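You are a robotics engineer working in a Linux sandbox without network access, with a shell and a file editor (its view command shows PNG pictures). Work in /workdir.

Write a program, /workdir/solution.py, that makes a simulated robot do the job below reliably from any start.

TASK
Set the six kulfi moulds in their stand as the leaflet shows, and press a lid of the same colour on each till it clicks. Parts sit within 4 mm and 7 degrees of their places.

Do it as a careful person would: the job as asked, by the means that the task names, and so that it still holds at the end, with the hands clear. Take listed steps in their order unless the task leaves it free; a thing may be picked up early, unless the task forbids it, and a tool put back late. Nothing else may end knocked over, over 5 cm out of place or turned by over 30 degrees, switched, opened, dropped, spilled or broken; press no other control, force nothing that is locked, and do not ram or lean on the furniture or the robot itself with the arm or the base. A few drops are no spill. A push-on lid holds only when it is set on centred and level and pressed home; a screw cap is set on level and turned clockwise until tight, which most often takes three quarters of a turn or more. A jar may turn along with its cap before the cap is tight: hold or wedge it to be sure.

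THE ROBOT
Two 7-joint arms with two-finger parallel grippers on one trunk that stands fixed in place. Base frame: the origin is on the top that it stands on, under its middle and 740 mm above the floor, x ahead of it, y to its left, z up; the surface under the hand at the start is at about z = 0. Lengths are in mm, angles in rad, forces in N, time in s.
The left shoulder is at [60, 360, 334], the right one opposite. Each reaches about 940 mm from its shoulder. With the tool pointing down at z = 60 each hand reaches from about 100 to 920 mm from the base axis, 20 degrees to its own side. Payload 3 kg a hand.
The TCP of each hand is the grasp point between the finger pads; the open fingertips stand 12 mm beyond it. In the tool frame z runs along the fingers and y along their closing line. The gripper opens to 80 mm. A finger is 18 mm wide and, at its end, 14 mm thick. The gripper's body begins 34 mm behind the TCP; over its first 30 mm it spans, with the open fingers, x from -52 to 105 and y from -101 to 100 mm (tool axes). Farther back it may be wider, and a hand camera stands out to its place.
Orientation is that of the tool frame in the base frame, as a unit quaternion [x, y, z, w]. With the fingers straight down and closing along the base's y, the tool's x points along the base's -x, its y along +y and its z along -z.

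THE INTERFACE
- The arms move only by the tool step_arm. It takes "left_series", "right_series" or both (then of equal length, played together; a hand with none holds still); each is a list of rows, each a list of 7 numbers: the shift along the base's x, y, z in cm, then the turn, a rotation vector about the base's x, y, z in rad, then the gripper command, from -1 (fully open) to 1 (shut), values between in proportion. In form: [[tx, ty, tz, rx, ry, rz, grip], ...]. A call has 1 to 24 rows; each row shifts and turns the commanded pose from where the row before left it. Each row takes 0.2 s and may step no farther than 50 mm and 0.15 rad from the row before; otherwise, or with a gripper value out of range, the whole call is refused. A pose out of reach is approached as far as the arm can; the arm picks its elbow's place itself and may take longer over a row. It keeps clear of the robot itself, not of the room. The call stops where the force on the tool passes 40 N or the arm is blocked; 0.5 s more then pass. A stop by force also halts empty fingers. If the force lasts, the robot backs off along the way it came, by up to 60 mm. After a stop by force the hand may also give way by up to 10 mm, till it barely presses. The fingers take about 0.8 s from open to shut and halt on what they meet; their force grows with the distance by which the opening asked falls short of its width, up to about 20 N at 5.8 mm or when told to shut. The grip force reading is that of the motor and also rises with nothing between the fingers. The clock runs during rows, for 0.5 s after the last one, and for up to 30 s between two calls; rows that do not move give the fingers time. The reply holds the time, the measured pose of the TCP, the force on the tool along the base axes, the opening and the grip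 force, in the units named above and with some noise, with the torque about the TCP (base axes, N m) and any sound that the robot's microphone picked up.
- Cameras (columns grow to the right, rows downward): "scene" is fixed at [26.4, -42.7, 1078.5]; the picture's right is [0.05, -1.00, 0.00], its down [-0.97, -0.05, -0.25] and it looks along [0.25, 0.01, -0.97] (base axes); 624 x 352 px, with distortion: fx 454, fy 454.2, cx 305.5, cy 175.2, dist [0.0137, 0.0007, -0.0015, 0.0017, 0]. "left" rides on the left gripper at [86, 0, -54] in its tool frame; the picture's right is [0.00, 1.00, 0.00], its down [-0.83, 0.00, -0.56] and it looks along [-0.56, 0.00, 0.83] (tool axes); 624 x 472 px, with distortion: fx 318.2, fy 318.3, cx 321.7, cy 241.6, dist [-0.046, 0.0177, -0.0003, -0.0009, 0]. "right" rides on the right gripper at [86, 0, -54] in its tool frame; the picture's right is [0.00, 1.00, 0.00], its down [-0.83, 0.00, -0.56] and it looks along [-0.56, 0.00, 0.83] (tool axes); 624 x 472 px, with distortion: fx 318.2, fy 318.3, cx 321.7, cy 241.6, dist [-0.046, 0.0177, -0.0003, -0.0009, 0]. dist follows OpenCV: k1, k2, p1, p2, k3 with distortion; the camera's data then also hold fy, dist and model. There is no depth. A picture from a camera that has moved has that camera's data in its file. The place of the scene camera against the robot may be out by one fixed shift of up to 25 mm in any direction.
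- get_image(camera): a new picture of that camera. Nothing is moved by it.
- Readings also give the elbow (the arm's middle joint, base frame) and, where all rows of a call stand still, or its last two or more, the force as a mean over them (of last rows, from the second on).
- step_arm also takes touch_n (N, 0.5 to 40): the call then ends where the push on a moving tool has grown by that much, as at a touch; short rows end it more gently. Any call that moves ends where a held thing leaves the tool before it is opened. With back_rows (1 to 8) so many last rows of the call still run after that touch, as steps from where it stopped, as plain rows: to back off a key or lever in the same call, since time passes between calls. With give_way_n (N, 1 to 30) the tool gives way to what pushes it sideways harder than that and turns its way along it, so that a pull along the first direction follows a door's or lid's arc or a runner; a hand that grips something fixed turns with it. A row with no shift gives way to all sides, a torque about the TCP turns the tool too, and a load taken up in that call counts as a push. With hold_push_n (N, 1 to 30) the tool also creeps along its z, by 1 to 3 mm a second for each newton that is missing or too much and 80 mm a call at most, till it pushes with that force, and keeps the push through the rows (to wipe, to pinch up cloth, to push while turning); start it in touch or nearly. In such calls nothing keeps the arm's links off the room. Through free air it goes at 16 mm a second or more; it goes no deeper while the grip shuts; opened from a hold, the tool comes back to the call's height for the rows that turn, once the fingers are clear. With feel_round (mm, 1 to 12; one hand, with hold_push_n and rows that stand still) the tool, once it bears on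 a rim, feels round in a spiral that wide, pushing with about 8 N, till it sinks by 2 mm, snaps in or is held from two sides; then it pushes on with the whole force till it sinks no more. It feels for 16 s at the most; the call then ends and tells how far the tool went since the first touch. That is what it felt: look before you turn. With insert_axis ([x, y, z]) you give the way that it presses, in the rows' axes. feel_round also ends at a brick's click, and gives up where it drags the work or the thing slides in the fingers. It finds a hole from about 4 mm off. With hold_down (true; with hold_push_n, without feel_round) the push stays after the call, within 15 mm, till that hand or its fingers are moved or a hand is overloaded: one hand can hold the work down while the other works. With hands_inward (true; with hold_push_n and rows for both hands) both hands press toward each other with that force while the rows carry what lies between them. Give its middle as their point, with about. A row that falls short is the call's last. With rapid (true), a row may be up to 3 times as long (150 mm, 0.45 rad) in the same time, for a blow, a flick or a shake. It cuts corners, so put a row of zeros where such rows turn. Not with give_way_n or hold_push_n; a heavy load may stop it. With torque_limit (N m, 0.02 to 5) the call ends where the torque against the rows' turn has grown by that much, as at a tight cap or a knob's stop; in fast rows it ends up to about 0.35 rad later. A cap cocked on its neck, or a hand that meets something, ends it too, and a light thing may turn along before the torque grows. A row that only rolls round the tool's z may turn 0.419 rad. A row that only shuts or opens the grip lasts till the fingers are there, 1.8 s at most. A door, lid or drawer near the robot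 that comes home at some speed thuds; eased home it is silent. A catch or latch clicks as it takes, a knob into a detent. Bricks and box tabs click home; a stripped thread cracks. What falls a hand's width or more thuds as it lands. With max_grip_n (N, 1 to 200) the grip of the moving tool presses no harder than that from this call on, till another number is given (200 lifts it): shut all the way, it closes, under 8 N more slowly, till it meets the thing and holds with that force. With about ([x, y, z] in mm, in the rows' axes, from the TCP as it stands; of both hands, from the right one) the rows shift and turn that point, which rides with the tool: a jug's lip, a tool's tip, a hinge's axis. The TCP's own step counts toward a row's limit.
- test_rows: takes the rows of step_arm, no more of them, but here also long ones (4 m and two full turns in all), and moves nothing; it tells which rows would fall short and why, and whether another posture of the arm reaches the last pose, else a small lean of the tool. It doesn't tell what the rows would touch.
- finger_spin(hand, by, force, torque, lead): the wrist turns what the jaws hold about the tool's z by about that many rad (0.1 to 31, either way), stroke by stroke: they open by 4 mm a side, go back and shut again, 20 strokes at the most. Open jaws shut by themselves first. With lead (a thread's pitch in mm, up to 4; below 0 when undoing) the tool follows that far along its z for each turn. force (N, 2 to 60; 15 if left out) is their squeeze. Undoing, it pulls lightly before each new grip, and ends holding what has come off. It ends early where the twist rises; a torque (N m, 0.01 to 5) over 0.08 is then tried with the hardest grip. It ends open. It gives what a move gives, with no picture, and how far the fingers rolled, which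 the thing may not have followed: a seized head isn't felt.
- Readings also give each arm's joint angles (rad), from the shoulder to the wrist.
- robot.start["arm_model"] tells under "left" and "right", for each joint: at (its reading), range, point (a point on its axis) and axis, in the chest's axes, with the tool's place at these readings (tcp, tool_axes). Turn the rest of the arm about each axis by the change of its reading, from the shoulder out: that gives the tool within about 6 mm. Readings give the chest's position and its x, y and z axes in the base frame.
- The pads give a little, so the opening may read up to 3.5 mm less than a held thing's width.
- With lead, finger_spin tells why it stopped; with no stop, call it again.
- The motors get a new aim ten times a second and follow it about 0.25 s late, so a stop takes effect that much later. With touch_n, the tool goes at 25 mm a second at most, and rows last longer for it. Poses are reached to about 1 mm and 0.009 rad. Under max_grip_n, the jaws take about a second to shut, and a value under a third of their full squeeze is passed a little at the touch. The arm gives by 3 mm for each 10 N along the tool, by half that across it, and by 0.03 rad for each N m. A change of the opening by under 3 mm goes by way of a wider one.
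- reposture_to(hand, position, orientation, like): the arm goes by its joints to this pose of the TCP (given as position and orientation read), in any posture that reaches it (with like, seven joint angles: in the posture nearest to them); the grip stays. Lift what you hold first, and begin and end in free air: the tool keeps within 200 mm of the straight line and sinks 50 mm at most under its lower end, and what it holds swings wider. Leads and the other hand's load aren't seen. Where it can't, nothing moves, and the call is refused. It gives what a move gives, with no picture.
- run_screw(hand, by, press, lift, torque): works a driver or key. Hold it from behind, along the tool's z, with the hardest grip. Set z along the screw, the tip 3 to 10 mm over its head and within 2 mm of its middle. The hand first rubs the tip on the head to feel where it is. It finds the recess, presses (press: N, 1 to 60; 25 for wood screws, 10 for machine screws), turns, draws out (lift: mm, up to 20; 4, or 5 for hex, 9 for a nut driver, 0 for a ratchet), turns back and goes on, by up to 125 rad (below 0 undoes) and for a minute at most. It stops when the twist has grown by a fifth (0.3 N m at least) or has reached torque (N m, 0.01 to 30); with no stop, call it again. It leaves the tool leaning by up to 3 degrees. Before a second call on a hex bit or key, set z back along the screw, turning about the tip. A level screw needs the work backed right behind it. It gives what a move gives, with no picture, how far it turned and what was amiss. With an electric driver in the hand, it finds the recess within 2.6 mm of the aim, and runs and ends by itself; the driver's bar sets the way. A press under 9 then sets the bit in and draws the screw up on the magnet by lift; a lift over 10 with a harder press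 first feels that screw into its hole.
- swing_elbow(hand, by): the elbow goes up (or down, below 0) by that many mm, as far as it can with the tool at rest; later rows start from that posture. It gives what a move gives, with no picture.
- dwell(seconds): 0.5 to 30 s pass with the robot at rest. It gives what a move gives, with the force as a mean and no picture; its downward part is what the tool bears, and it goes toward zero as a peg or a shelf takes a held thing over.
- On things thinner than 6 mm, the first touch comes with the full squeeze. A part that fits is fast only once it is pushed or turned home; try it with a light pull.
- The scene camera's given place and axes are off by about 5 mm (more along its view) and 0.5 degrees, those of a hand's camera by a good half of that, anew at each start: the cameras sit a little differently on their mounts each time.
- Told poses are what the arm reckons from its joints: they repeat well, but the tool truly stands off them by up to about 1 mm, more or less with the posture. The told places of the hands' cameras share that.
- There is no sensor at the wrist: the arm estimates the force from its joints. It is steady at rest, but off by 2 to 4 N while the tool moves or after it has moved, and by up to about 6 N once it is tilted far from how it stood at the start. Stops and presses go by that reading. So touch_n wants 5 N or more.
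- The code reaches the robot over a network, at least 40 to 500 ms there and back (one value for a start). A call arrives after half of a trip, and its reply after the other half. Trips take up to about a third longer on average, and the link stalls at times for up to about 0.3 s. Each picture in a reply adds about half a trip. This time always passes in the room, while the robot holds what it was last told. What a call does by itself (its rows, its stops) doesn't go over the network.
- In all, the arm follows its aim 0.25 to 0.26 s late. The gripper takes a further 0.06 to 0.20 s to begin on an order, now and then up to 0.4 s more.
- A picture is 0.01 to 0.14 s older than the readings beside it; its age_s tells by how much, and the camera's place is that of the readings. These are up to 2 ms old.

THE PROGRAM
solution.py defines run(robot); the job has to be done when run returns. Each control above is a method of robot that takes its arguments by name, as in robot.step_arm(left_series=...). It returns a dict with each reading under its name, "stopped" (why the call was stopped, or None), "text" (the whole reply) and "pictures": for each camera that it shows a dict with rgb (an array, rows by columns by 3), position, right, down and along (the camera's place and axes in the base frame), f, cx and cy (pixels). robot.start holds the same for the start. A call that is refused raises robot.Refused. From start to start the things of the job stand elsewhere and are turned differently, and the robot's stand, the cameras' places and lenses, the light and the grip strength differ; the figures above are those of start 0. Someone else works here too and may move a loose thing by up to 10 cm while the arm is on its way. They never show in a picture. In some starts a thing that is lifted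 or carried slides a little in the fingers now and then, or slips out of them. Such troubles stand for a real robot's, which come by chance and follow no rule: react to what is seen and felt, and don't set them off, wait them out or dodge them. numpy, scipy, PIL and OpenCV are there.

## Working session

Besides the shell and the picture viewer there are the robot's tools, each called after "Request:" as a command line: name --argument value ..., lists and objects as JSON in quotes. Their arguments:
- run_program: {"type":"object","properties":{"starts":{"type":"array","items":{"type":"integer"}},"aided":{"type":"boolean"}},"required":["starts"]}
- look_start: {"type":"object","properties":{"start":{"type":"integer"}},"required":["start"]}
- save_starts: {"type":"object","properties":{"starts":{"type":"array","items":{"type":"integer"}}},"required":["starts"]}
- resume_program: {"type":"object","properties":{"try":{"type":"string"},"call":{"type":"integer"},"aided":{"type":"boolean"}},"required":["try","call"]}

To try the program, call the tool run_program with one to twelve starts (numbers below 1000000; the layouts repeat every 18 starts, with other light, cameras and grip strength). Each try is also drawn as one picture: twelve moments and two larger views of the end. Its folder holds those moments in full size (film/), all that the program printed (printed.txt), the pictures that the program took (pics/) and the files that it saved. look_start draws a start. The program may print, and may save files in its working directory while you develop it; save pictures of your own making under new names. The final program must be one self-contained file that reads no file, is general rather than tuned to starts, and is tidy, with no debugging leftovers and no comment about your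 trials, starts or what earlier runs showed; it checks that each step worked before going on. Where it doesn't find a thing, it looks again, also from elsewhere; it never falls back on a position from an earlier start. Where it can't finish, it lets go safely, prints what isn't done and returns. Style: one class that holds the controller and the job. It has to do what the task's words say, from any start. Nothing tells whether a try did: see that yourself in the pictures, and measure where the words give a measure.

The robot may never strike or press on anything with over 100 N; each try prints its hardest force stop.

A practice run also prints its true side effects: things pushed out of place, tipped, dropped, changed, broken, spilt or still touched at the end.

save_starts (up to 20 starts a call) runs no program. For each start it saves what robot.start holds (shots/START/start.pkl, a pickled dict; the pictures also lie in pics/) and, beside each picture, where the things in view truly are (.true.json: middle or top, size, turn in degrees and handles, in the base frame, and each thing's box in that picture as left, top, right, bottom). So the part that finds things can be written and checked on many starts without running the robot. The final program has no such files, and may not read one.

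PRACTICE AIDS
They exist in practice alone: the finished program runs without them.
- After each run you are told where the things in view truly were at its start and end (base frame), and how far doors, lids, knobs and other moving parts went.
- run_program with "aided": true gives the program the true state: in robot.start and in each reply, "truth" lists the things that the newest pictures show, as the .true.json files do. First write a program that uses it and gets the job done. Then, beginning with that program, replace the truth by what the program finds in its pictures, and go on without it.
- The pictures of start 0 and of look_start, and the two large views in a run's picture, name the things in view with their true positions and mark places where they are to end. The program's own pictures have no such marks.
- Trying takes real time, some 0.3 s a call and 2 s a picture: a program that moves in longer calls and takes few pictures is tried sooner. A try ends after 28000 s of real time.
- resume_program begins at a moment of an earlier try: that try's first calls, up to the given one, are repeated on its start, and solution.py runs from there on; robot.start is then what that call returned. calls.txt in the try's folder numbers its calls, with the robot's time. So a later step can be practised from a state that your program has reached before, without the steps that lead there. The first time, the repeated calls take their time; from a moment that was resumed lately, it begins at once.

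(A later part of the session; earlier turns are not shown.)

```bash
cd /workdir && cat src/h_job.py
```

```text
    # ------------------------------------------------------------------ a part in the fingers

    def held_place(self, pose, hold):
        """A held part's origin and axes.

        The hold is its origin's offset from the TCP in its own axes, then the tool's pitch and roll
        at which it is upright.
        """
        axes = self.tool_axes(pose) @ self.tool_axes((0, 0, 0, 0, *hold[3:])).T
        return pose[:3] + axes @ hold[:3], axes

    def hold_of(self, pose, part):
        """The hold that the fingers get on a part when they shut at this pose."""
        x, _, z = part.axes[:, 2] @ self.tool_axes(pose)
        hold = np.array([0.0, 0.0, 0.0, np.arctan2(x, -z), 0.0])
        hold[:3] = (part.origin - pose[:3]) @ self.held_place(pose, hold)[1] * (1, 0, 1)
        return hold

    def carried(self, load, pose=None):
        origin, axes = self.held_place(self.pose(load.hand) if pose is None else pose, load.hold)
        return Record(kind=load.kind, colour=load.colour, origin=origin, axes=axes)

    def pose_for(self, hold, origin, yaw):
        """The tool's pose that has a held part upright with its origin here."""
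        return np.array([*(origin - self.turn(yaw) @ hold[:3]), yaw, *hold[3:]])

    def fingertips(self, pose):
        """The height of the lower fingertip at a pose."""
        return pose[2] - np.abs(self.tool_axes(pose)[2]) @ (9, 40, 12)

    def holds(self):
        return self.held is not None and abs(self.gap(self.held.hand) - 2 * RADIUS[self.held.kind] + 4) < 9

    def check_hold(self):
        if not self.holds():
            raise self.Setback(f"the {self.held.colour} {self.held.kind} isn't in the fingers")

    def measure_hold(self, view):
        """See how the part sits in the fingers; tell whether that is about as it was thought to."""
        def fit(guess, span):
            return self.fit(view, lambda eye: self.part_edges(load.kind, eye),
                            lambda hold: self.held_place(pose, hold), guess, span)

        self.check_hold()
        load, pose = self.held, self.pose_of(view.hand, view.tcp, view.tool)
        view = Record(**{**vars(view), "clear": np.ones_like(view.clear)})  # its rim shows against the fingers
        narrow, wide = (1.5, 0.7, 1.5, 0.02, 0.01), (6, 1, 6, 0.12, 0.02)
        best = fit(load.hold, narrow)
        for pitch, slide in itertools.product((0.0, -0.2, 0.2, -0.4, 0.4, -0.6, 0.6), (0.0, -9.0, 9.0)):
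            other = fit(fit(load.hold + (0, 0, slide, pitch, 0), wide).values, narrow)
            best = other if other.support > best.support + 0.05 + 0.2 * abs(pitch) else best
            if best.support > 0.45:
                break
        if best.support < 0.35:
            load.misses += 1
            if load.misses > MISSES:  # it is only on its way to be put down
                return True
            raise self.Setback(f"the {load.colour} {load.kind} sits oddly in the fingers")
        change, load.hold = best.values - load.hold, best.values
        return np.linalg.norm(change[:3]) < 5 and abs(change[3]) < 0.1

    def let_go(self, lift):
        """Open the fingers a little and draw the hand straight up."""
        hand, self.held = self.held.hand, None
        self.set_fingers(hand, self.gap(hand) + 11)
        self.move(hand, [self.pose(hand) + lift * RISE], step=25.0)
        return hand

    # ------------------------------------------------------------------ fetching

    def setting_options(self, hand, world, kind, hole, hold):
        """Ways to bring a part with this hold down on its place: (cost, poses from the first look to the end)."""
        target, options = self.hole_centre(hole, SEATED[kind]), []
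        for yaw in self.yaws(hand, target):
            seated = self.pose_for(hold, target, yaw)
            poses = [seated + 92 * RISE, seated]
            if kind == "lid":  # first a little beyond, where the camera sees the rim past the lid
                beyond = (58 - 15 * hold[3]) * np.array([np.cos(yaw), np.sin(yaw), 0, 0, 0, 0])
                poses = [seated + 35 * RISE + beyond, seated + 65 * RISE, seated]
            options.append((self.trouble(hand, world, poses, 2 * RADIUS[kind] + 10), poses))
        return options

    def grasps(self, hand, part, pitch):
        """Poses with the fingers across a part's axis, and pitched against it by this much: (cost, pose)."""
        axis, floor = part.axes[:, 2], max(self.body(part)[:, 2].min(), self.floor_at(part.origin))
        lean = Rotation.align_vectors([axis], [UP])[0].as_matrix()
        leeway = 7.0 if self.lying(part) else 14.0  # by which the fingers may stay higher, to miss a tray's rim
        depths = [GRIP_DEPTH[part.kind], *([45.0] if part.kind == "mould" and abs(pitch) >= 1.5 else [])]
        for depth, yaw in itertools.product(depths, np.arctan2(axis[1], axis[0]) + np.radians(np.arange(0, 360, 10))):
            pose = self.pose_of(hand, part.origin - depth * axis, lean @ self.tool_axes((0, 0, 0, yaw, pitch, 0)))
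            if abs(pose[4]) < 1.05 and abs(pose[5]) < 0.4:
                cost = 0.4 * abs(pitch) + 0.4 * abs(pose[4]) + 3 * abs(pose[5]) + 0.02 * (depth - depths[0])
                cost += 2.0 * (pitch in CROSS_PITCHES)
                over_floor, over_rim = (z - self.fingertips(pose) for z in (floor + 2, TRAY_RIM + 1.5))
                if over_floor < leeway:
                    yield cost, pose + max(0.0, over_floor) * RISE
                if 0 < over_rim < leeway and (abs(pitch) < 0.25 or self.lying(part)):
                    yield cost + 1.5, pose + over_rim * RISE

    def grasp_options(self, part, hole):
        """Ways to take a part such that it can be set on its place too, the best first: (hand, poses)."""
        found = []
        for hand in SIDE:
            world = self.obstacles(hand, but=[part, self.seated.get((hole, "mould"))])
            options = []
            for pitch in PITCHES + (CROSS_PITCHES if part.axes[2, 2] < 0.95 else ()):
                setting = None
                for cost, grasp in self.grasps(hand, part, pitch):
                    hover = np.r_[grasp[:2], max(HOVER[part.kind], grasp[2] + 70), grasp[3:]]
                    cost += self.trouble(hand, world, [grasp, (grasp + hover) / 2, hover], OPENING[part.kind])
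                    if cost < np.inf:
                        setting = setting or self.setting_options(hand, world, part.kind, hole,
                                                                  self.hold_of(grasp, part))
                        cost += min(2.5, *(0.5 * option[0] for option in setting))
                        cost += self.screening(hand, world, hover, part) + max(0, -SIDE[hand] * grasp[1]) / 120
                        options.append((cost, [hover, grasp]))
            found += [(cost, hand, poses) for cost, poses in self.best_few(options)]
        return [(hand, poses) for _, hand, poses in sorted(found, key=lambda option: option[0])]

    def suits(self, part, hole, kind):
        return (part.kind, part.colour) == (kind, self.leaflet.colours[hole])

    def approach(self, kind, hole):
        """Bring a hand over a part that suits this hole; tell the part, the hand and its poses there and below."""
        colour = self.leaflet.colours[hole]
        parts = [part for part in self.parts if self.suits(part, hole, kind)]
        for part in sorted(parts, key=lambda part: np.linalg.norm(part.origin - self.stand[:3])):
            for hand, poses in self.grasp_options(part, hole):
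                self.grip[hand] = 1 - OPENING[kind] / 40
                if self.try_travel(hand, poses):
                    return part, hand, poses
        raise self.Setback(f"no loose {colour} {kind} is {'within reach' if parts else 'to be seen'}")

    def clear_view(self, view, part):
        """The view with the held part masked, and those that stand between the camera and this one."""
        def distance(other):
            return np.linalg.norm((other.origin - self.eye(view)[0])[:2])

        nearer = [other for other in self.known_parts() if distance(other) < distance(part) - 20]
        return self.without(view, nearer + ([self.carried(self.held)] if self.held else []))

    def at_height(self, view, part, z):
        """Slide a fitted part along a steep line of sight to the height at which it has to be."""
        ray = part.origin - self.eye(view)[0]
        if ray[2] < -0.6 * np.linalg.norm(ray):
            part.origin = part.origin + ray * (z - part.origin[2]) / ray[2]
        return part

    def sight(self, view, part, first):
        """Bring a loose part's pose up to date from a near view; tell how far it has shifted and tilted.

        The first look is from above, and also makes sure of its colour.
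        """
        view, span = self.clear_view(view, part), (8, 8, 4) if first else (3, 3, 1)
        seen = self.fit_loose(view, self.fit_loose(view, part, span, 0.03 * span[0]), (1, 1, 1), 0.03)
        if first and seen.score < 0.55:
            other = self.fit_loose(view, self.fit_any_way(view, part.kind, self.middle(part))[0], (1, 1, 1), 0.03)
            seen = other if other.score > max(seen.score + 0.1, 0.55) and other.seen > 0.6 else seen
        if part.axes[2, 2] > 0.999:
            level = self.fit_part(view, part.kind, self.upright_place, part.origin, span)
            z = self.floor_at(level.origin) + HEIGHT[part.kind]
            if level.score > seen.score - (0.25 if seen.axes[2, 2] > 0.985 else 0.14):
                seen = self.at_height(view, level, z) if abs(level.origin[2] - z) < 3.0 else level
        if seen.support < 0.35 or first and (seen.score < 0.35 or seen.colour != part.colour):
            raise self.Setback(f"the {part.colour} {part.kind} isn't where it was")
        shift, tilt = seen.origin - part.origin, np.linalg.norm(seen.axes[:, 2] - part.axes[:, 2])
        part.origin, part.axes = seen.origin, seen.axes
        return shift, tilt

    def fetch(self, kind, hole):
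        """Take up a part of the colour that belongs in this hole."""
        for _ in range(3):
            part, hand, (hover, grasp) = self.approach(kind, hole)
            view = self.look(hand)
            shift, tilt = self.sight(view, part, first=True)
            if np.linalg.norm(shift) < 4 and tilt < 0.1:
                break
        upside_down = kind == "lid" and self.hollowness(view, part) > 0.15
        self.move(hand, [grasp + np.r_[shift, 0, 0, 0]], step=20.0, touch_n=9)
        if np.linalg.norm(self.sight(self.look(hand), part, first=False)[0][:2]) > 3.5:
            raise self.Setback(f"the {part.colour} {kind} has shifted")
        self.grasp(hand, part)
        self.parts = [other for other in self.parts if other is not part]
        self.held.misses = MISSES if upside_down else 0
        pose = self.pose(hand)
        self.move(hand, [np.r_[pose[:2], hover[2], pose[3:]]], step=25.0)
        self.check_hold()
        if upside_down and abs(self.held.hold[3]) < 0.7:
            self.hand_over()

    def grasp(self, hand, part):
        """Shut the fingers on a part, and make sure by their gap that they have it and nothing else."""
        self.set_fingers(hand, 0.0)
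        if not -10 < self.gap(hand) - 2 * RADIUS[part.kind] < 1.2:
            raise self.Setback(f"the fingers didn't shut on the {part.colour} {part.kind} as they should")
        self.held = Record(kind=part.kind, colour=part.colour, hand=hand, misses=0,
                           hold=self.hold_of(self.pose(hand), part))

    def hand_over(self):
        """Turn the held lid over: the other hand takes it from the opposite side, with its fingers crosswise."""
        def face_other_hand(hand, tcp, pitch):
            tool = self.tool_axes((0, 0, 0, SIDE[hand] * np.pi / 2, np.pi / 2 + pitch, np.pi / 4))
            if not self.swing(hand, tcp, tool, MEETING_POSTURE[hand]):
                raise self.Setback("the hands can't meet")

        giver, taker = self.held.hand, OTHER[self.held.hand]
        aside = np.array([0.0, SIDE[giver], 0.0, 0.0, 0.0, 0.0])
        self.park(giver)
        self.set_fingers(taker, OPENING["lid"])
        face_other_hand(giver, np.array(MEETING), self.held.hold[3])
        self.measure_hold(self.look(giver))
        lid = self.turned_over(self.carried(self.held))
        tcp = lid.origin - GRIP_DEPTH["lid"] * lid.axes[:, 2]
        face_other_hand(taker, tcp - 130 * aside[:3], 0.0)
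        self.move(taker, [np.r_[tcp, self.pose(taker)[3:]]], step=20.0, touch_n=9)
        self.grasp(taker, lid)
        self.set_fingers(giver, OPENING["lid"])
        self.move(giver, [self.pose(giver) + 130 * aside], step=20.0)
        self.park(giver)
        self.park(taker)
        self.check_hold()

    # ------------------------------------------------------------------ carrying

    def carry(self, options):
        """Carry the held part to the start of the best of the options(); give the view from there, or None."""
        for _ in range(4):
            hand = self.held.hand
            if not any(self.try_travel(hand, poses) for _, poses in self.best_few(options(), 8)):
                return None
            view = self.look(hand)
            if self.measure_hold(view):
                return view
        raise self.Setback(f"the {self.held.colour} {self.held.kind} keeps sliding in the fingers")

    def carry_to(self, hole):
        load = self.held
        world = self.obstacles(load.hand, but=[self.seated.get((hole, "mould"))])
        return self.carry(lambda: self.setting_options(load.hand, world, load.kind, hole, load.hold))

    def free_spots(self, hand, world):
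        """Roomy patches of the table within easy reach, well apart from each other."""
        spots = SPACE[:, :, 0][(np.abs(SPACE[:, :, 0, 0] - 430) < 200) & (np.abs(SPACE[:, :, 0, 1]) < 500)]
        low = np.vstack([world.points[world.points[:, 2] < 150], world.clutter])
        room = KDTree(low[:, :2]).query(spots[:, :2])[0]
        worth = np.minimum(room, 110) - 0.2 * np.linalg.norm(spots - (440, SIDE[hand] * 150, 0), axis=1)
        chosen = []
        for k in np.argsort(-worth):
            if room[k] > 45 and len(chosen) < 8 and all(np.linalg.norm(spots[k] - spot) > 80 for spot in chosen):
                chosen.append(spots[k])
        return chosen

    def resting_pose(self, load, spot, yaw, pitch):
        """The tool's pose that has a held part over a spot, with it or the fingers just short of touching."""
        pose = self.pose_for(np.r_[load.hold[:3], pitch, load.hold[4]], spot, yaw)
        lowest = min(self.body(self.carried(load, pose))[:, 2].min(), self.fingertips(pose))
        return pose + (self.floor_at(spot) + 4 - lowest) * RISE

    def resting_options(self, world, load):
        """Ways to bring a held part down on a free patch of the table: (cost, poses)."""
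        for spot, tilt in itertools.product(self.free_spots(load.hand, world), RESTS[load.kind]):
            for yaw in self.yaws(load.hand, spot)[::2]:
                down = self.resting_pose(load, spot, yaw, load.hold[3] - np.copysign(tilt, load.hold[3]))
                poses = [down + 100 * RISE, down + 50 * RISE, down]
                yield self.trouble(load.hand, world, poses, self.gap(load.hand) + 14, load) + 4 * tilt, poses

    def put_down(self):
        """Leave the held part in the open, as upright as the hand allows, where it can be taken anew."""
        load, hand = self.held, self.held.hand
        world = self.obstacles(hand)
        if not self.carry(lambda: self.resting_options(world, load)):
            raise self.Setback(f"there is no room to put the {load.colour} {load.kind} down")
        down = self.resting_pose(load, self.carried(load).origin, *self.pose(hand)[3:5])
        self.move(hand, [down + 8 * RISE], step=20.0, touch_n=9)
        self.glide(hand, [down - 7 * RISE], step=3.0, touch_n=6)
        part = self.carried(load)
        if not self.lying(part):
            part.origin[2], part.axes = self.floor_at(part.origin) + HEIGHT[part.kind], np.eye(3)
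        self.parts.append(part)
        self.let_go(100.0)

    # ------------------------------------------------------------------ setting

    def sight_stand(self, view):
        """Bring the stand's pose up to date from a near view."""
        view = self.without(view, [*self.known_parts(), self.carried(self.held)])
        fit = self.fit(view, self.stand_edges, self.level_place, self.stand, (6, 6, 0.3, 0.04))
        if fit.support < 0.5:
            raise self.Setback("the stand isn't where it was")
        self.note_stand(fit.values)

    def sight_seated(self, view, hole, kind, span, least=0.35):
        """Make sure by sight that a part sits in its place, and note where exactly."""
        centre = self.hole_centre(hole, SEATED[kind])
        part = self.seated.pop((hole, kind), Record(origin=centre))
        view = self.clear_view(view, part)
        seen = self.fit_part(view, kind, self.upright_place, np.r_[part.origin[:2], centre[2]], span,
                             STAND_TOP + 4 - SEATED["mould"])
        if (seen.score < least or seen.colour != self.leaflet.colours[hole] or abs(seen.origin[2] - centre[2]) > 5
                or np.linalg.norm((self.at_height(view, seen, centre[2]).origin - centre)[:2]) > 5):
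            raise self.Setback(f"the {self.leaflet.colours[hole]} {kind} isn't seen to sit in its place")
        self.seated[hole, kind] = seen

    def seat_mould(self, view, hole):
        """Lower the held mould into its hole till it stands on the floor of the stand."""
        self.sight_stand(view)
        hand, hold = self.held.hand, self.held.hold
        seated = self.pose_for(hold, self.hole_centre(hole, SEATED["mould"]), self.pose(hand)[3])
        self.move(hand, [seated + 85 * RISE])
        self.settle(hand, seated + 47 * RISE, 0.8)
        if not self.glide(hand, [seated + 9 * RISE], step=5.0, touch_n=7):
            self.glide(hand, [seated - 3 * RISE], step=2.0, touch_n=7)
        if self.pose(hand)[2] > seated[2] + 10:
            self.held.misses += 1
            raise self.Setback("the mould met something on its way into the hole")
        self.sight_seated(self.look(self.let_go(80.0)), hole, "mould", (3, 3, 3))

    def press_lid(self, view, hole):
        """Centre the held lid on its mould and press it on till it clicks; without a click, lift it again."""
        self.sight_seated(view, hole, "mould", (4, 4, 0.05))
        hand, home = self.held.hand, np.r_[self.seated[hole, "mould"].origin[:2], SEATED["lid"]]
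        self.move(hand, [self.pose_for(self.held.hold, home + 16 * UP, self.pose(hand)[3])], step=15.0)
        self.measure_hold(self.look(hand))
        seated = self.pose_for(self.held.hold, home, self.pose(hand)[3])
        self.settle(hand, seated + 14 * RISE, 0.35)
        self.heard.clear()
        self.glide(hand, [np.r_[self.pose(hand)[:2], seated[2] - 6, self.pose(hand)[3:]]], step=2.0, touch_n=14)
        if any("snap" in sound or "click" in sound for sound in self.heard):
            self.clicked.add(hole)
            self.sight_seated(self.look(self.let_go(65.0)), hole, "lid", (3, 3, 3))
        else:
            self.held.misses += 1
            self.failures.append((hand, self.pose(hand)))
            self.move(hand, [self.pose(hand) + 45 * RISE], step=15.0)
            self.measure_hold(self.look(hand))

    # ------------------------------------------------------------------ the job

    def draw_back(self):
        """Open the hands that hold nothing, and take both up from the work."""
        if not self.holds():
            self.held = None
        for hand in SIDE:
            pose = self.pose(hand)
            if not (self.held and self.held.hand == hand):
                self.set_fingers(hand, min(80.0, max(self.gap(hand) + 10, 60.0)))
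            if pose[2] < 170:
                self.glide(hand, [np.r_[pose[:2], 175.0, pose[3:]]], step=25.0)

    def do_step(self, hole, kind):
        """Fetch a part and set it in its place, taking it anew if the first hold doesn't allow that."""
        if self.held and not self.suits(self.held, hole, kind):
            self.put_down()
        for _ in range(5):
            if not self.held:
                self.fetch(kind, hole)
            view = self.carry_to(hole) if self.held.misses < MISSES else None
            if view:
                (self.seat_mould if kind == "mould" else self.press_lid)(view, hole)
            else:
                self.put_down()
            if (hole, kind) in self.seated:
                return
        raise self.Setback(f"the {kind} won't go into its place")

    def undone(self):
        """The steps that are left, in the leaflet's order."""
        return [(hole, kind) for kind in PROFILE for hole in range(len(HOLES)) if (hole, kind) not in self.seated]

    def next_step(self, setbacks):
        """Within a row the order is free: first what is in the hand or lies on the stand, last what gave trouble."""
        def rank(step):
            on_stand = any(self.suits(part, *step) and self.middle(part)[2] > STAND_TOP + 4 for part in self.parts)
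            return not (self.held and self.suits(self.held, *step)), setbacks[step], not on_stand

        hole, kind = self.undone()[0]
        return min((step for step in self.undone() if (step[0] // 3, step[1]) == (hole // 3, kind)), key=rank)

    def work(self):
        """Do the steps in their order; after a setback, look over the table again."""
        setbacks, surveyed = Counter(), False
        while self.undone() and setbacks[self.next_step(setbacks)] < TRIES:
            step = self.next_step(setbacks)
            try:
                if surveyed:
                    self.do_step(*step)
                else:
                    self.draw_back()
                    self.survey()
                    surveyed = True
            except (self.Setback, self.robot.Refused) as setback:
                print(f"At the {step[1]} of the {PLACES[step[0]]} hole: {setback}.")
                self.failures += [(hand, self.pose(hand)) for hand in SIDE]
                setbacks[step] += 1
                surveyed = False

    def run(self):
        for hand in SIDE:
            pose = self.pose(hand)
            self.glide(hand, [np.r_[pose[:2], max(pose[2], HIGH + 10), pose[3:]]])
        self.work()
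        with suppress(self.Setback, self.robot.Refused):
            self.draw_back()
            if self.held:
                self.put_down()
        for hand in SIDE:
            with suppress(self.Setback, self.robot.Refused):
                self.park(hand)
        left = [f"the {kind} of the {PLACES[hole]} hole" for hole, kind in self.undone()]
        print(f"Not done: {', '.join(left)}." if left else "All six moulds are in the stand with their lids on.")


def run(robot):
    KulfiJob(robot).run()
```

```bash
cd /workdir && cat src/d_parts.py src/e_table.py; cat debug_tail.py; cat drop_tail.py; cat off.py; cat ed.py
```

```text
    # ------------------------------------------------------------------ moulds and lids in a picture

    def body(self, part, margin=0.0):
        """Points on the circles of a part, in the base frame."""
        local = np.vstack([self.ring(radius + margin, z + margin * (1 if z > -5 else -1), 24)[0]
                           for radius, z in PROFILE[part.kind][1:]])
        return part.origin + local @ part.axes.T

    @staticmethod
    def middle(part):
        return part.origin - HEIGHT[part.kind] / 2 * part.axes[:, 2]

    @staticmethod
    def lying(part):
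        return part.axes[2, 2] < 0.5

    def known_parts(self):
        return [*self.parts, *self.seated.values()]

    def without(self, view, parts=(), bodies=()):
        """The view with some parts, and other bodies given by their corners, masked."""
        masked = Record(**{**vars(view), "clear": view.clear.copy()})
        for points in [*bodies, *(self.body(part, 1.5) for part in parts)]:
            self.blank(view, masked.clear, points)
        return masked

    def colour_at(self, view, kind, origin, axes, lowest=-np.inf):
        """The colour that a part's skin shows at this pose, and on what share of it."""
        eye = axes.T @ (self.eye(view)[0] - origin)
        (r0, z0), (r1, z1) = PROFILE[kind][1:]
        glancing = abs(eye[2]) < 0.68 * np.linalg.norm(eye)  # gloss then hides the colour of the top
        points = [self.ring(radius, 0, 24)[0] for radius in ((21.6,) if kind == "mould" else (8, 15, 21))
                  if not glancing]
        for share in ((0.1, 0.25, 0.4, 0.55, 0.7) if kind == "mould" else (0.4,)):
            circle, outward = self.ring(r0 + share * (r1 - r0), z0 + share * (z1 - z0), 24)
            ray = (eye - circle) / np.linalg.norm(eye - circle, axis=1, keepdims=True)
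            facing = np.sum((outward + (r1 - r0) / (z0 - z1) * UP) * ray, 1)
            points.append(circle[(facing > 0.12) & (circle[:, 2] > lowest)])
        pixels = self.project(view, origin + np.vstack(points + [np.zeros((0, 3))]) @ axes.T)
        pixels = pixels[self.sample(view.clear, pixels) > 0] if len(pixels) else pixels
        if len(pixels) < 6:
            return None, 0.0
        shares = {name: self.sample(mask, pixels).mean() for name, mask in view.colours.items()}
        return max(shares.items(), key=lambda item: item[1])

    def fit_part(self, view, kind, place, guess, span, lowest=-np.inf):
        """Fit a part's pose; its score tells how well edges and colour bear the fit out."""
        part = self.fit(view, lambda eye: self.part_edges(kind, eye, lowest), place, guess, span)
        part.kind, (part.origin, part.axes) = kind, part.place
        part.colour, share = self.colour_at(view, kind, part.origin, part.axes, lowest)
        part.score = part.support * min(1.0, share / 0.7)
        part.distance = np.linalg.norm(part.origin - self.eye(view)[0])
        return part

    def stands_out(self, view, part):
        """Whether a part's colour ends at its outline, as that of a fold in a cloth doesn't."""
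        halo = cv2.convexHull(self.project(view, self.body(part, 7.0)).astype(np.float32))[:, 0]
        return self.sample(view.colours[part.colour] * view.clear, halo).mean() < 0.15

    @staticmethod
    def upright_place(values):
        return np.array(values), np.eye(3)

    def find_upright_parts(self, view):
        """The moulds and lids that stand on the table or on a tray."""
        parts = []
        for kind in PROFILE:
            z = HEIGHT[kind] + TRAY_FLOOR / 2
            top = self.top_view(view, z, 2.0)
            circle, outward = self.ring(RADIUS[kind] - 1.2, 0)
            score = self.match(top, circle, np.cross(UP, outward)) / len(circle)
            for i, j in np.argwhere((score > 0.25) & (score == ndimage.maximum_filter(score, 9))):
                guess = np.array([top.x[i], top.y[j], z])
                if self.colour_at(view, kind, guess, np.eye(3))[1] > 0.4:
                    parts.append(self.fit_part(view, kind, self.upright_place, guess, (4, 4, 2)))
        return parts

    def locate_parts(self, views):
        """The parts on which two views from different places agree."""
        sightings = [(part, self.eye(view)[0]) for view in views for part in self.find_upright_parts(view)
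                     if part.score > (0.5 if part.kind == "lid" else 0.4) and self.stands_out(view, part)]
        pairs = [(a, b) for (a, here), (b, there) in itertools.combinations(sightings, 2)
                 if (a.kind, a.colour) == (b.kind, b.colour) and np.linalg.norm(here - there) > 90
                 and np.linalg.norm((a.origin - b.origin)[:2]) < 6]
        parts = []
        for pair in sorted(pairs, key=lambda pair: -pair[0].score - pair[1].score):
            part = min(pair, key=lambda part: part.distance)
            twins = sum((other.kind, other.colour) == (part.kind, part.colour) for other in parts)
            if twins < 2 and all(np.linalg.norm((part.origin - other.origin)[:2]) > 35 for other in parts):
                parts.append(part)
        return parts

    def fit_loose(self, view, part, span, lean):
        """Fit a part in any attitude, from a guess at it; a fit that reaches into the table scores less."""
        def place(values):
            axes = part.axes @ Rotation.from_rotvec((values[3], values[4], 0.0)).as_matrix()
            return values[:3] + HEIGHT[part.kind] / 2 * axes[:, 2], axes

        fit = self.fit_part(view, part.kind, place, (*self.middle(part), 0.0, 0.0), (*span, lean, lean))
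        fit.score *= np.exp(-(min(0.0, self.body(fit)[:, 2].min()) / (0.04 * fit.distance)) ** 4)
        return fit

    @staticmethod
    def turned_over(part):
        return Record(**{**vars(part), "origin": part.origin - HEIGHT[part.kind] * part.axes[:, 2],
                         "axes": part.axes * (1, -1, -1)})

    def hollowness(self, view, lid):
        """How much darker a band is, on the far side of a lid's upper face, than what lies on both sides of it."""
        x, y, _ = (lid.origin - self.eye(view)[0]) @ lid.axes
        angles, radii = np.arctan2(y, x) + np.linspace(-0.7, 0.7, 15), np.arange(4.0, 25.0, 0.5)
        local = radii[:, None, None] * np.c_[np.cos(angles), np.sin(angles), 0 * angles]
        shade = np.median(self.sample(view.tones, self.project(view, lid.origin + local @ lid.axes.T))[..., 0], 1)
        banks = np.minimum(np.maximum.accumulate(shade), np.maximum.accumulate(shade[::-1])[::-1])
        return np.max(1 - shade / (banks + 1e-6))

    def colour_spots(self, views, colour):
        """Places at which the lines of sight to patches of a colour meet, each with the two views."""
        sights = [(view, self.eye(view)[0], self.rays(view, [centre])[0])
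                  for view in views for centre in self.patches(view, colour, 6000, 0.3)]
        meetings = []
        for (first, a, u), (second, b, v) in itertools.combinations(sights, 2):
            if np.linalg.norm(a - b) > 90:
                s, t = np.linalg.lstsq(np.c_[u, -v], b - a, rcond=None)[0]
                spot, miss = (a + s * u + b + t * v) / 2, np.linalg.norm(a + s * u - b - t * v)
                if miss < 12 and -5 < spot[2] < 115 and spot[0] > TABLE[0]:
                    meetings.append((s + t + 20 * miss, spot, (first, second) if s < t else (second, first)))
        spots = []
        for _, spot, pair in sorted(meetings, key=lambda meeting: meeting[0]):
            if all(np.linalg.norm(spot - other) > 15 for other, _ in spots):
                spots.append((spot, pair))
        return spots[:6]

    def fit_any_way(self, view, kind, middle):
        """Fits of a part about this middle from guesses in all attitudes, the best first."""
        attitudes = [Rotation.from_euler("ZY", (heading, tilt)).as_matrix() for tilt, count in ATTITUDES[kind]
                     for heading in np.arange(count) * 2 * np.pi / count]
        guesses = [Record(kind=kind, origin=middle + HEIGHT[kind] / 2 * axes[:, 2], axes=axes) for axes in attitudes]
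        return sorted((self.fit_loose(view, guess, (6, 6, 6), 0.15) for guess in guesses), key=lambda fit: -fit.score)

    def find_stray(self, views, kind, colour):
        """A part that may have fallen over or landed on something; or None."""
        found = []
        for spot, (near, far) in self.colour_spots(views, colour):
            for fit in self.fit_any_way(near, kind, spot)[:4]:
                check = self.fit_loose(far, fit, (3, 3, 3), 0.08)
                part = self.fit_loose(near, check, (1, 1, 1), 0.03)
                if (part.colour == check.colour == colour and self.body(part)[:, 2].min() > -8
                        and self.stands_out(near, part)):
                    found.append((min(part.score, check.score) * min(1.0, part.seen / 0.6), part))
        score, part = max(found, key=lambda item: item[0], default=(0.0, None))
        return part if score > 0.4 else None

    # ------------------------------------------------------------------ the leaflet, the trays and other things

    def leaflet_place(self, values):
        """The pose of the leaflet's sheet, from the middle of its foot and its yaw."""
        lean = Rotation.from_euler("y", LEAFLET_LEAN).as_matrix()
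        return np.array([values[0], values[1], 0.0]), self.turn(values[2]) @ lean

    @staticmethod
    def leaflet_edges(eye=None):
        foot = [(0, y, 0) for y in np.arange(5 - LEAFLET_HALF, LEAFLET_HALF, 6)]
        sides = [(0, side * LEAFLET_HALF, z) for side in (1, -1) for z in np.arange(5, LEAFLET_HEIGHT, 5)]
        return np.array(foot + sides), np.array([(0, 1.0, 0)] * len(foot) + [(0, 0, 1.0)] * len(sides))

    def read_leaflet(self, view):
        """The leaflet's pose, with the colour that its picture from above gives each hole; or None."""
        blobs = [(centre, colour) for colour in COLOURS for centre in self.patches(view, colour, 3000, 0.62)]
        eye = self.eye(view)[0]
        for seed, _ in blobs if len(blobs) >= len(DISCS) else []:
            group = sorted(blobs, key=lambda blob: np.linalg.norm(blob[0] - seed))[:len(DISCS)]
            pixels = np.array([centre for centre, _ in group])
            rays = self.rays(view, pixels)
            spots = (eye + rays * (55 - eye[2]) / rays[:, 2:])[:, :2]
            along = np.linalg.svd(spots - spots.mean(0))[2][0]
            along *= np.sign(along[1])
            rows = np.argsort(-spots @ (along[1], -along[0])).reshape(2, 3)
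            order = np.concatenate([row[np.argsort(spots[row] @ along)] for row in rows])

            def misfit(values):
                origin, frame = self.leaflet_place(values)
                return (self.project(view, origin + np.array(DISCS) @ frame.T) - pixels[order]).ravel()

            best = least_squares(misfit, [*(spots.mean(0) - DISCS[1][1] * along), np.arctan2(-along[0], along[1])])
            if np.abs(best.fun).max() < 3.0:
                leaflet = self.fit(view, self.leaflet_edges, self.leaflet_place, best.x, (5, 6, 0.03))
                leaflet.colours = [group[k][1] for k in order]
                return leaflet
        return None

    def leaflet_points(self):
        """Points on the leaflet's sheet and on the prop behind it."""
        x, y, yaw = self.leaflet.values
        ridge = LEAFLET_HEIGHT * np.tan(LEAFLET_LEAN)
        local = [(foot + share * (ridge - foot), across, share * LEAFLET_HEIGHT) for foot in (0, LEAFLET_DEPTH)
                 for share in np.linspace(0, 1, 24) for across in np.linspace(-LEAFLET_HALF, LEAFLET_HALF, 31)]
        return (x, y, 0) + np.array(local) @ self.turn(yaw).T

    def block(self, values, half):
        """The corners of a level box that stands on the table, given the pose of its top."""
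        origin, axes = self.level_place(values)
        return origin + np.array(list(itertools.product((-half[0], half[0]), (-half[1], half[1]),
                                                        (0, -origin[2])))) @ axes.T

    def carve_clutter(self, view):
        """Strike off the clutter map the space through which this view sees bare wood, or a thing that is known."""
        wood = (view.hue > 11) & (view.hue < 32) & (view.saturation > 0.15) & (view.saturation < 0.7)
        if wood.any():
            wood &= view.saturation > 0.7 * np.median(view.saturation[wood])
        unknown = 1 - cv2.morphologyEx(wood.astype(np.uint8), cv2.MORPH_OPEN, np.ones((7, 7), np.uint8))
        bodies = [self.body(part, 4) for part in self.known_parts()] + [self.block(self.stand, np.add(STAND_HALF, 5))]
        for points in bodies + [self.block(tray, np.add(TRAY_HALF, 6)) for tray in self.trays]:
            self.blank(view, unknown, points)
        self.clutter &= self.sample((1 - unknown) * view.clear, self.project(view, SPACE)) == 0

    def clutter_points(self):
        """Points on the outside of the space that has never been seen empty and rests on the table."""
        ground = self.clutter[..., 0].copy()
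        if self.leaflet:
            ground &= KDTree(self.leaflet_points()[:, :2]).query(SPACE[:, :, 0, :2])[0] > 20
        ground = ndimage.binary_dilation(ndimage.binary_opening(ground, np.ones((3, 3))), np.ones((9, 9)))
        solid = self.clutter & ground[..., None]
        return SPACE[solid & ~ndimage.binary_erosion(solid)]


import pickle, time, traceback, functools
np.set_printoptions(precision=2, suppress=True, linewidth=200)
class Dbg(KulfiJob):
    n = 0
    def log(self, *a):
        with open('log.txt', 'a') as f: print(f"[{self.reading['time_s']:6.1f}]", *a, file=f)
    def send(self, hand, rows, **o):
        r = super().send(hand, rows, **o)
        self.log('send', hand, len(rows), o, self.pose(hand), 'F', self.reading[hand+'_force'], 'gap', self.gap(hand), self.reading.get('heard') or '', r or '')
        return r
    def in_reach(self, hand, goals):
        r = super().in_reach(hand, goals)
        if not r: self.log('not in reach', hand, np.array(goals).tolist())
        return r
    def look(self, hand):
        r = self.robot.get_image(camera=hand); p = r['pictures'][hand]
        self.n += 1; self.truth = r.get('truth')
        state = {k: getattr(self, k) for k in ('stand', 'trays', 'held', 'mounts', 'parts', 'seated', 'leaflet', 'clutter', 'grip')}
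        pickle.dump(dict(hand=hand, pic=p, reading={k: v for k, v in self.reading.items() if k != 'pictures'}, truth=self.truth, state=state), open(f'view{self.n:03d}.pkl', 'wb'))
        self.log('look', self.n, hand)
        if self.truth:
            c = self.pose(hand)[:3]
            for t in self.truth:
                if 'mould' in t['name'] and (np.hypot(*(c[:2] - t['centre'][:2])) < 40 or t['tilt'] > 5): self.log('    truth', t['name'], t['centre'], t['foot_top_z'], 'tilt', t['tilt'])
        return self.make_view(hand, p, self.pose(hand)[:3], self.gap(hand))
    def fit_part(self, view, kind, *a, **k):
        r = super().fit_part(view, kind, *a, **k)
        who = traceback.extract_stack()[-2].name
        if who == '<listcomp>': who = traceback.extract_stack()[-3].name
        if who == 'fit_loose': who = ''.join(f.name for f in traceback.extract_stack()[-4:-2])
        if 'find_' not in who: self.log('   ', who, kind, r.colour, r.values, r.origin if len(r.values) > 3 else '', 'sup %.2f score %.2f seen %.2f' % (r.support, r.score, r.seen))
        return r
    def measure_hold(self, view):
        r = super().measure_hold(view); self.log('    hold', self.held.hold, r); return r
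    def swing(self, hand, *a):
        r = super().swing(hand, *a); self.log('swing', hand, r, self.pose(hand), self.reading[hand + '_joint angles'], self.reading[hand + '_elbow'], self.reading.get('stopped') or ''); return r
    def put_down(self):
        self.log('put_down'); return super().put_down()
    def draw_back(self):
        self.log('draw_back'); return super().draw_back()
    def note_stand(self, v):
        super().note_stand(v); self.log('    stand', self.stand)
    def survey(self):
        t = time.time()
        try: super().survey()
        finally: self.log('survey', round(time.time() - t), [(p.kind, p.colour, p.origin.round().astype(int).tolist(), *([p.axes[:, 2]] if p.axes[2, 2] < .999 else [])) for p in self.parts], self.trays, [m.error * [1, 1, 1, 1e3, 1e3, 1e3] for m in self.mounts.values()])
    def do_step(self, *a):
        self.log('==== step', a); return super().do_step(*a)

class Timed:
    def __init__(s, r): s.r = r; s.t = {}; s.start = r.start; s.Refused = r.Refused
    def __getattr__(s, k):
        def f(**a):
            t = time.time()
            try: return getattr(s.r, k)(**a)
            finally: s.t[k] = round(s.t.get(k, 0) + time.time() - t, 2)
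        return f

def run(robot):
    t = time.time(); robot = Timed(robot); j = Dbg(robot)
    try: j.run()
    finally: print('real', round(time.time() - t), robot.t, 'cpu', round(time.process_time()), 'views', j.n)


class Drop(Dbg):
    """dev only: lets parts fall on the way, to practise the recovery"""
    plan = None
    def __init__(self, robot):
        super().__init__(robot)
        self.rng = np.random.default_rng(int(abs(robot.start['left_position'][0] * 1000 + robot.start['right_position'][1] * 77 + np.asarray(robot.start['pictures']['left']['rgb']).sum())))
        self.dropped = set(); self.arm = False
    def carry_to(self, hole):
        key = (hole, self.held.kind)
        if key not in self.dropped:
            self.dropped.add(key)
            if self.held.kind == 'lid' and len([k for k in self.dropped if k[1] == 'lid']) == 1 and FLIP:
                self.log('FLIP'); self.hand_over(); self.put_down(); raise self.Setback('flipped for practice')
            self.arm = self.rng.random() < CHANCE
        return super().carry_to(hole)
    def send(self, hand, rows, **o):
        if self.arm and self.held and self.held.hand == hand and len(rows) > 3:
            self.arm = False
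            k = int(self.rng.integers(0, len(rows) - 2)) * int(self.rng.random() < 0.6)
            self.grip[hand] = -1.0
            rows = rows[:k] + [r[:6] + [-1.0] for r in rows[k:k + 2]]
            super().send(hand, rows, **o); self.log('DROP', self.held.kind, self.held.colour)
            return 'dropped for practice'
        return super().send(hand, rows, **o)

CHANCE, FLIP = 0.45, False
def run(robot):
    t = time.time(); robot = Timed(robot); j = Drop(robot)
    try: j.run()
    finally: print('real', round(time.time() - t), robot.t, 'cpu', round(time.process_time()), 'views', j.n)
import pickle,glob,types,numpy as np,cv2,time
from scipy.spatial.transform import Rotation
np.set_printoptions(precision=2,suppress=True,linewidth=200)
src=''.join(open(f).read() for f in sorted(glob.glob('/workdir/src/*.py')))
M=types.ModuleType('sol'); exec(compile(src,'sol','exec'),M.__dict__); open('/tmp/sol.py','w').write(src)
def job(start):
    s=pickle.load(open(f'/workdir/shots/{start}/start.pkl','rb')) if isinstance(start,int) else start
    r=types.SimpleNamespace(start=s)
    if '__init__' in M.KulfiJob.__dict__: return M.KulfiJob(r)
    j=M.KulfiJob(); j.robot=r
    j.pose=lambda h:(np.array(s[h+'_position']),Rotation.from_quat(s[h+'_orientation']).as_matrix())
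    j.mounts={h:j.set_up_camera(h) for h in M.HANDS}
    return j
def survey(i):
    j=job(i); D=pickle.load(open(glob.glob(f'/workdir/runs/*_start{i}/survey.pkl')[0],'rb'))
    V={k:j.make_view(d['hand'],d['pic'],d['pose'][0],80) for k,d in D.items()}
    T={}
    for d in D.values():
        for t in d['truth']: T[(t['name'],round(t['centre'][0]/8),round(t['centre'][1]/8))]=t
    return j,V,list(T.values()),D
def draw(j,view,fits,k=2,crop=None):
    im=cv2.resize((np.clip(view.rgb,0,1)*255).astype(np.uint8),None,fx=k,fy=k,interpolation=cv2.INTER_CUBIC)
    for f in fits:
        if not hasattr(f,'local'): continue
        o,a=f.place
        for p,w in zip(j.project(view,o+f.local@a.T),f.weight):
            cv2.circle(im,tuple(np.round((p+.5)*k-.5).astype(int)),1,(0,255,255) if w>.3 else (255,0,0),-1)
    if crop is not None:
        c=((crop[0]+.5)*k).astype(int); r=crop[1]*k; im=np.pad(im,((r,r),(r,r),(0,0))); im=im[c[1]:c[1]+2*r,c[0]:c[0]+2*r]
    return im[...,::-1]
def calib(j,V,st):
    out={}
    for h in M.HANDS:
        g=list(st)
        for it in range(3):
            fits=[(V[k],j.fit(V[k],j.stand_edges,j.level_place,g,(6,6,4,.03) if it==0 else (2,2,1,.01))) for k in V if k.startswith(h[0].upper()+'c')]
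            p,res=j.adjust_mount(h,fits); g=[*p[:2],46,p[2]]
        out[h]=(p,res,fits)
    return out
def load(run,n,j=None):
    d=pickle.load(open(f'/workdir/runs/{run}/view{n:03d}.pkl','rb'))
    if j is None:
        j=job(0)
        for k,v in d['state'].items(): setattr(j,k,v)
    j.reading=d['reading']; h=d['hand']
    v=j.make_view(h,d['pic'],j.pose(h)[:3],j.gap(h)); v.truth=d['truth']
    return j,v
def sub(f,a,b):
    s=open(f).read(); assert s.count(a)==1,(f,a,s.count(a)); open(f,'w').write(s.replace(a,b))
def between(f,a,b,new):
    s=open(f).read(); i=s.index(a); k=s.index(b,i) if b else len(s); open(f,'w').write(s[:i]+new+s[k:])
H,B,C,D,T,P,S,J=['/workdir/src/%s.py'%n for n in 'a_head b_arms c_cam d_parts e_table f_plan g_survey h_job'.split()]
```

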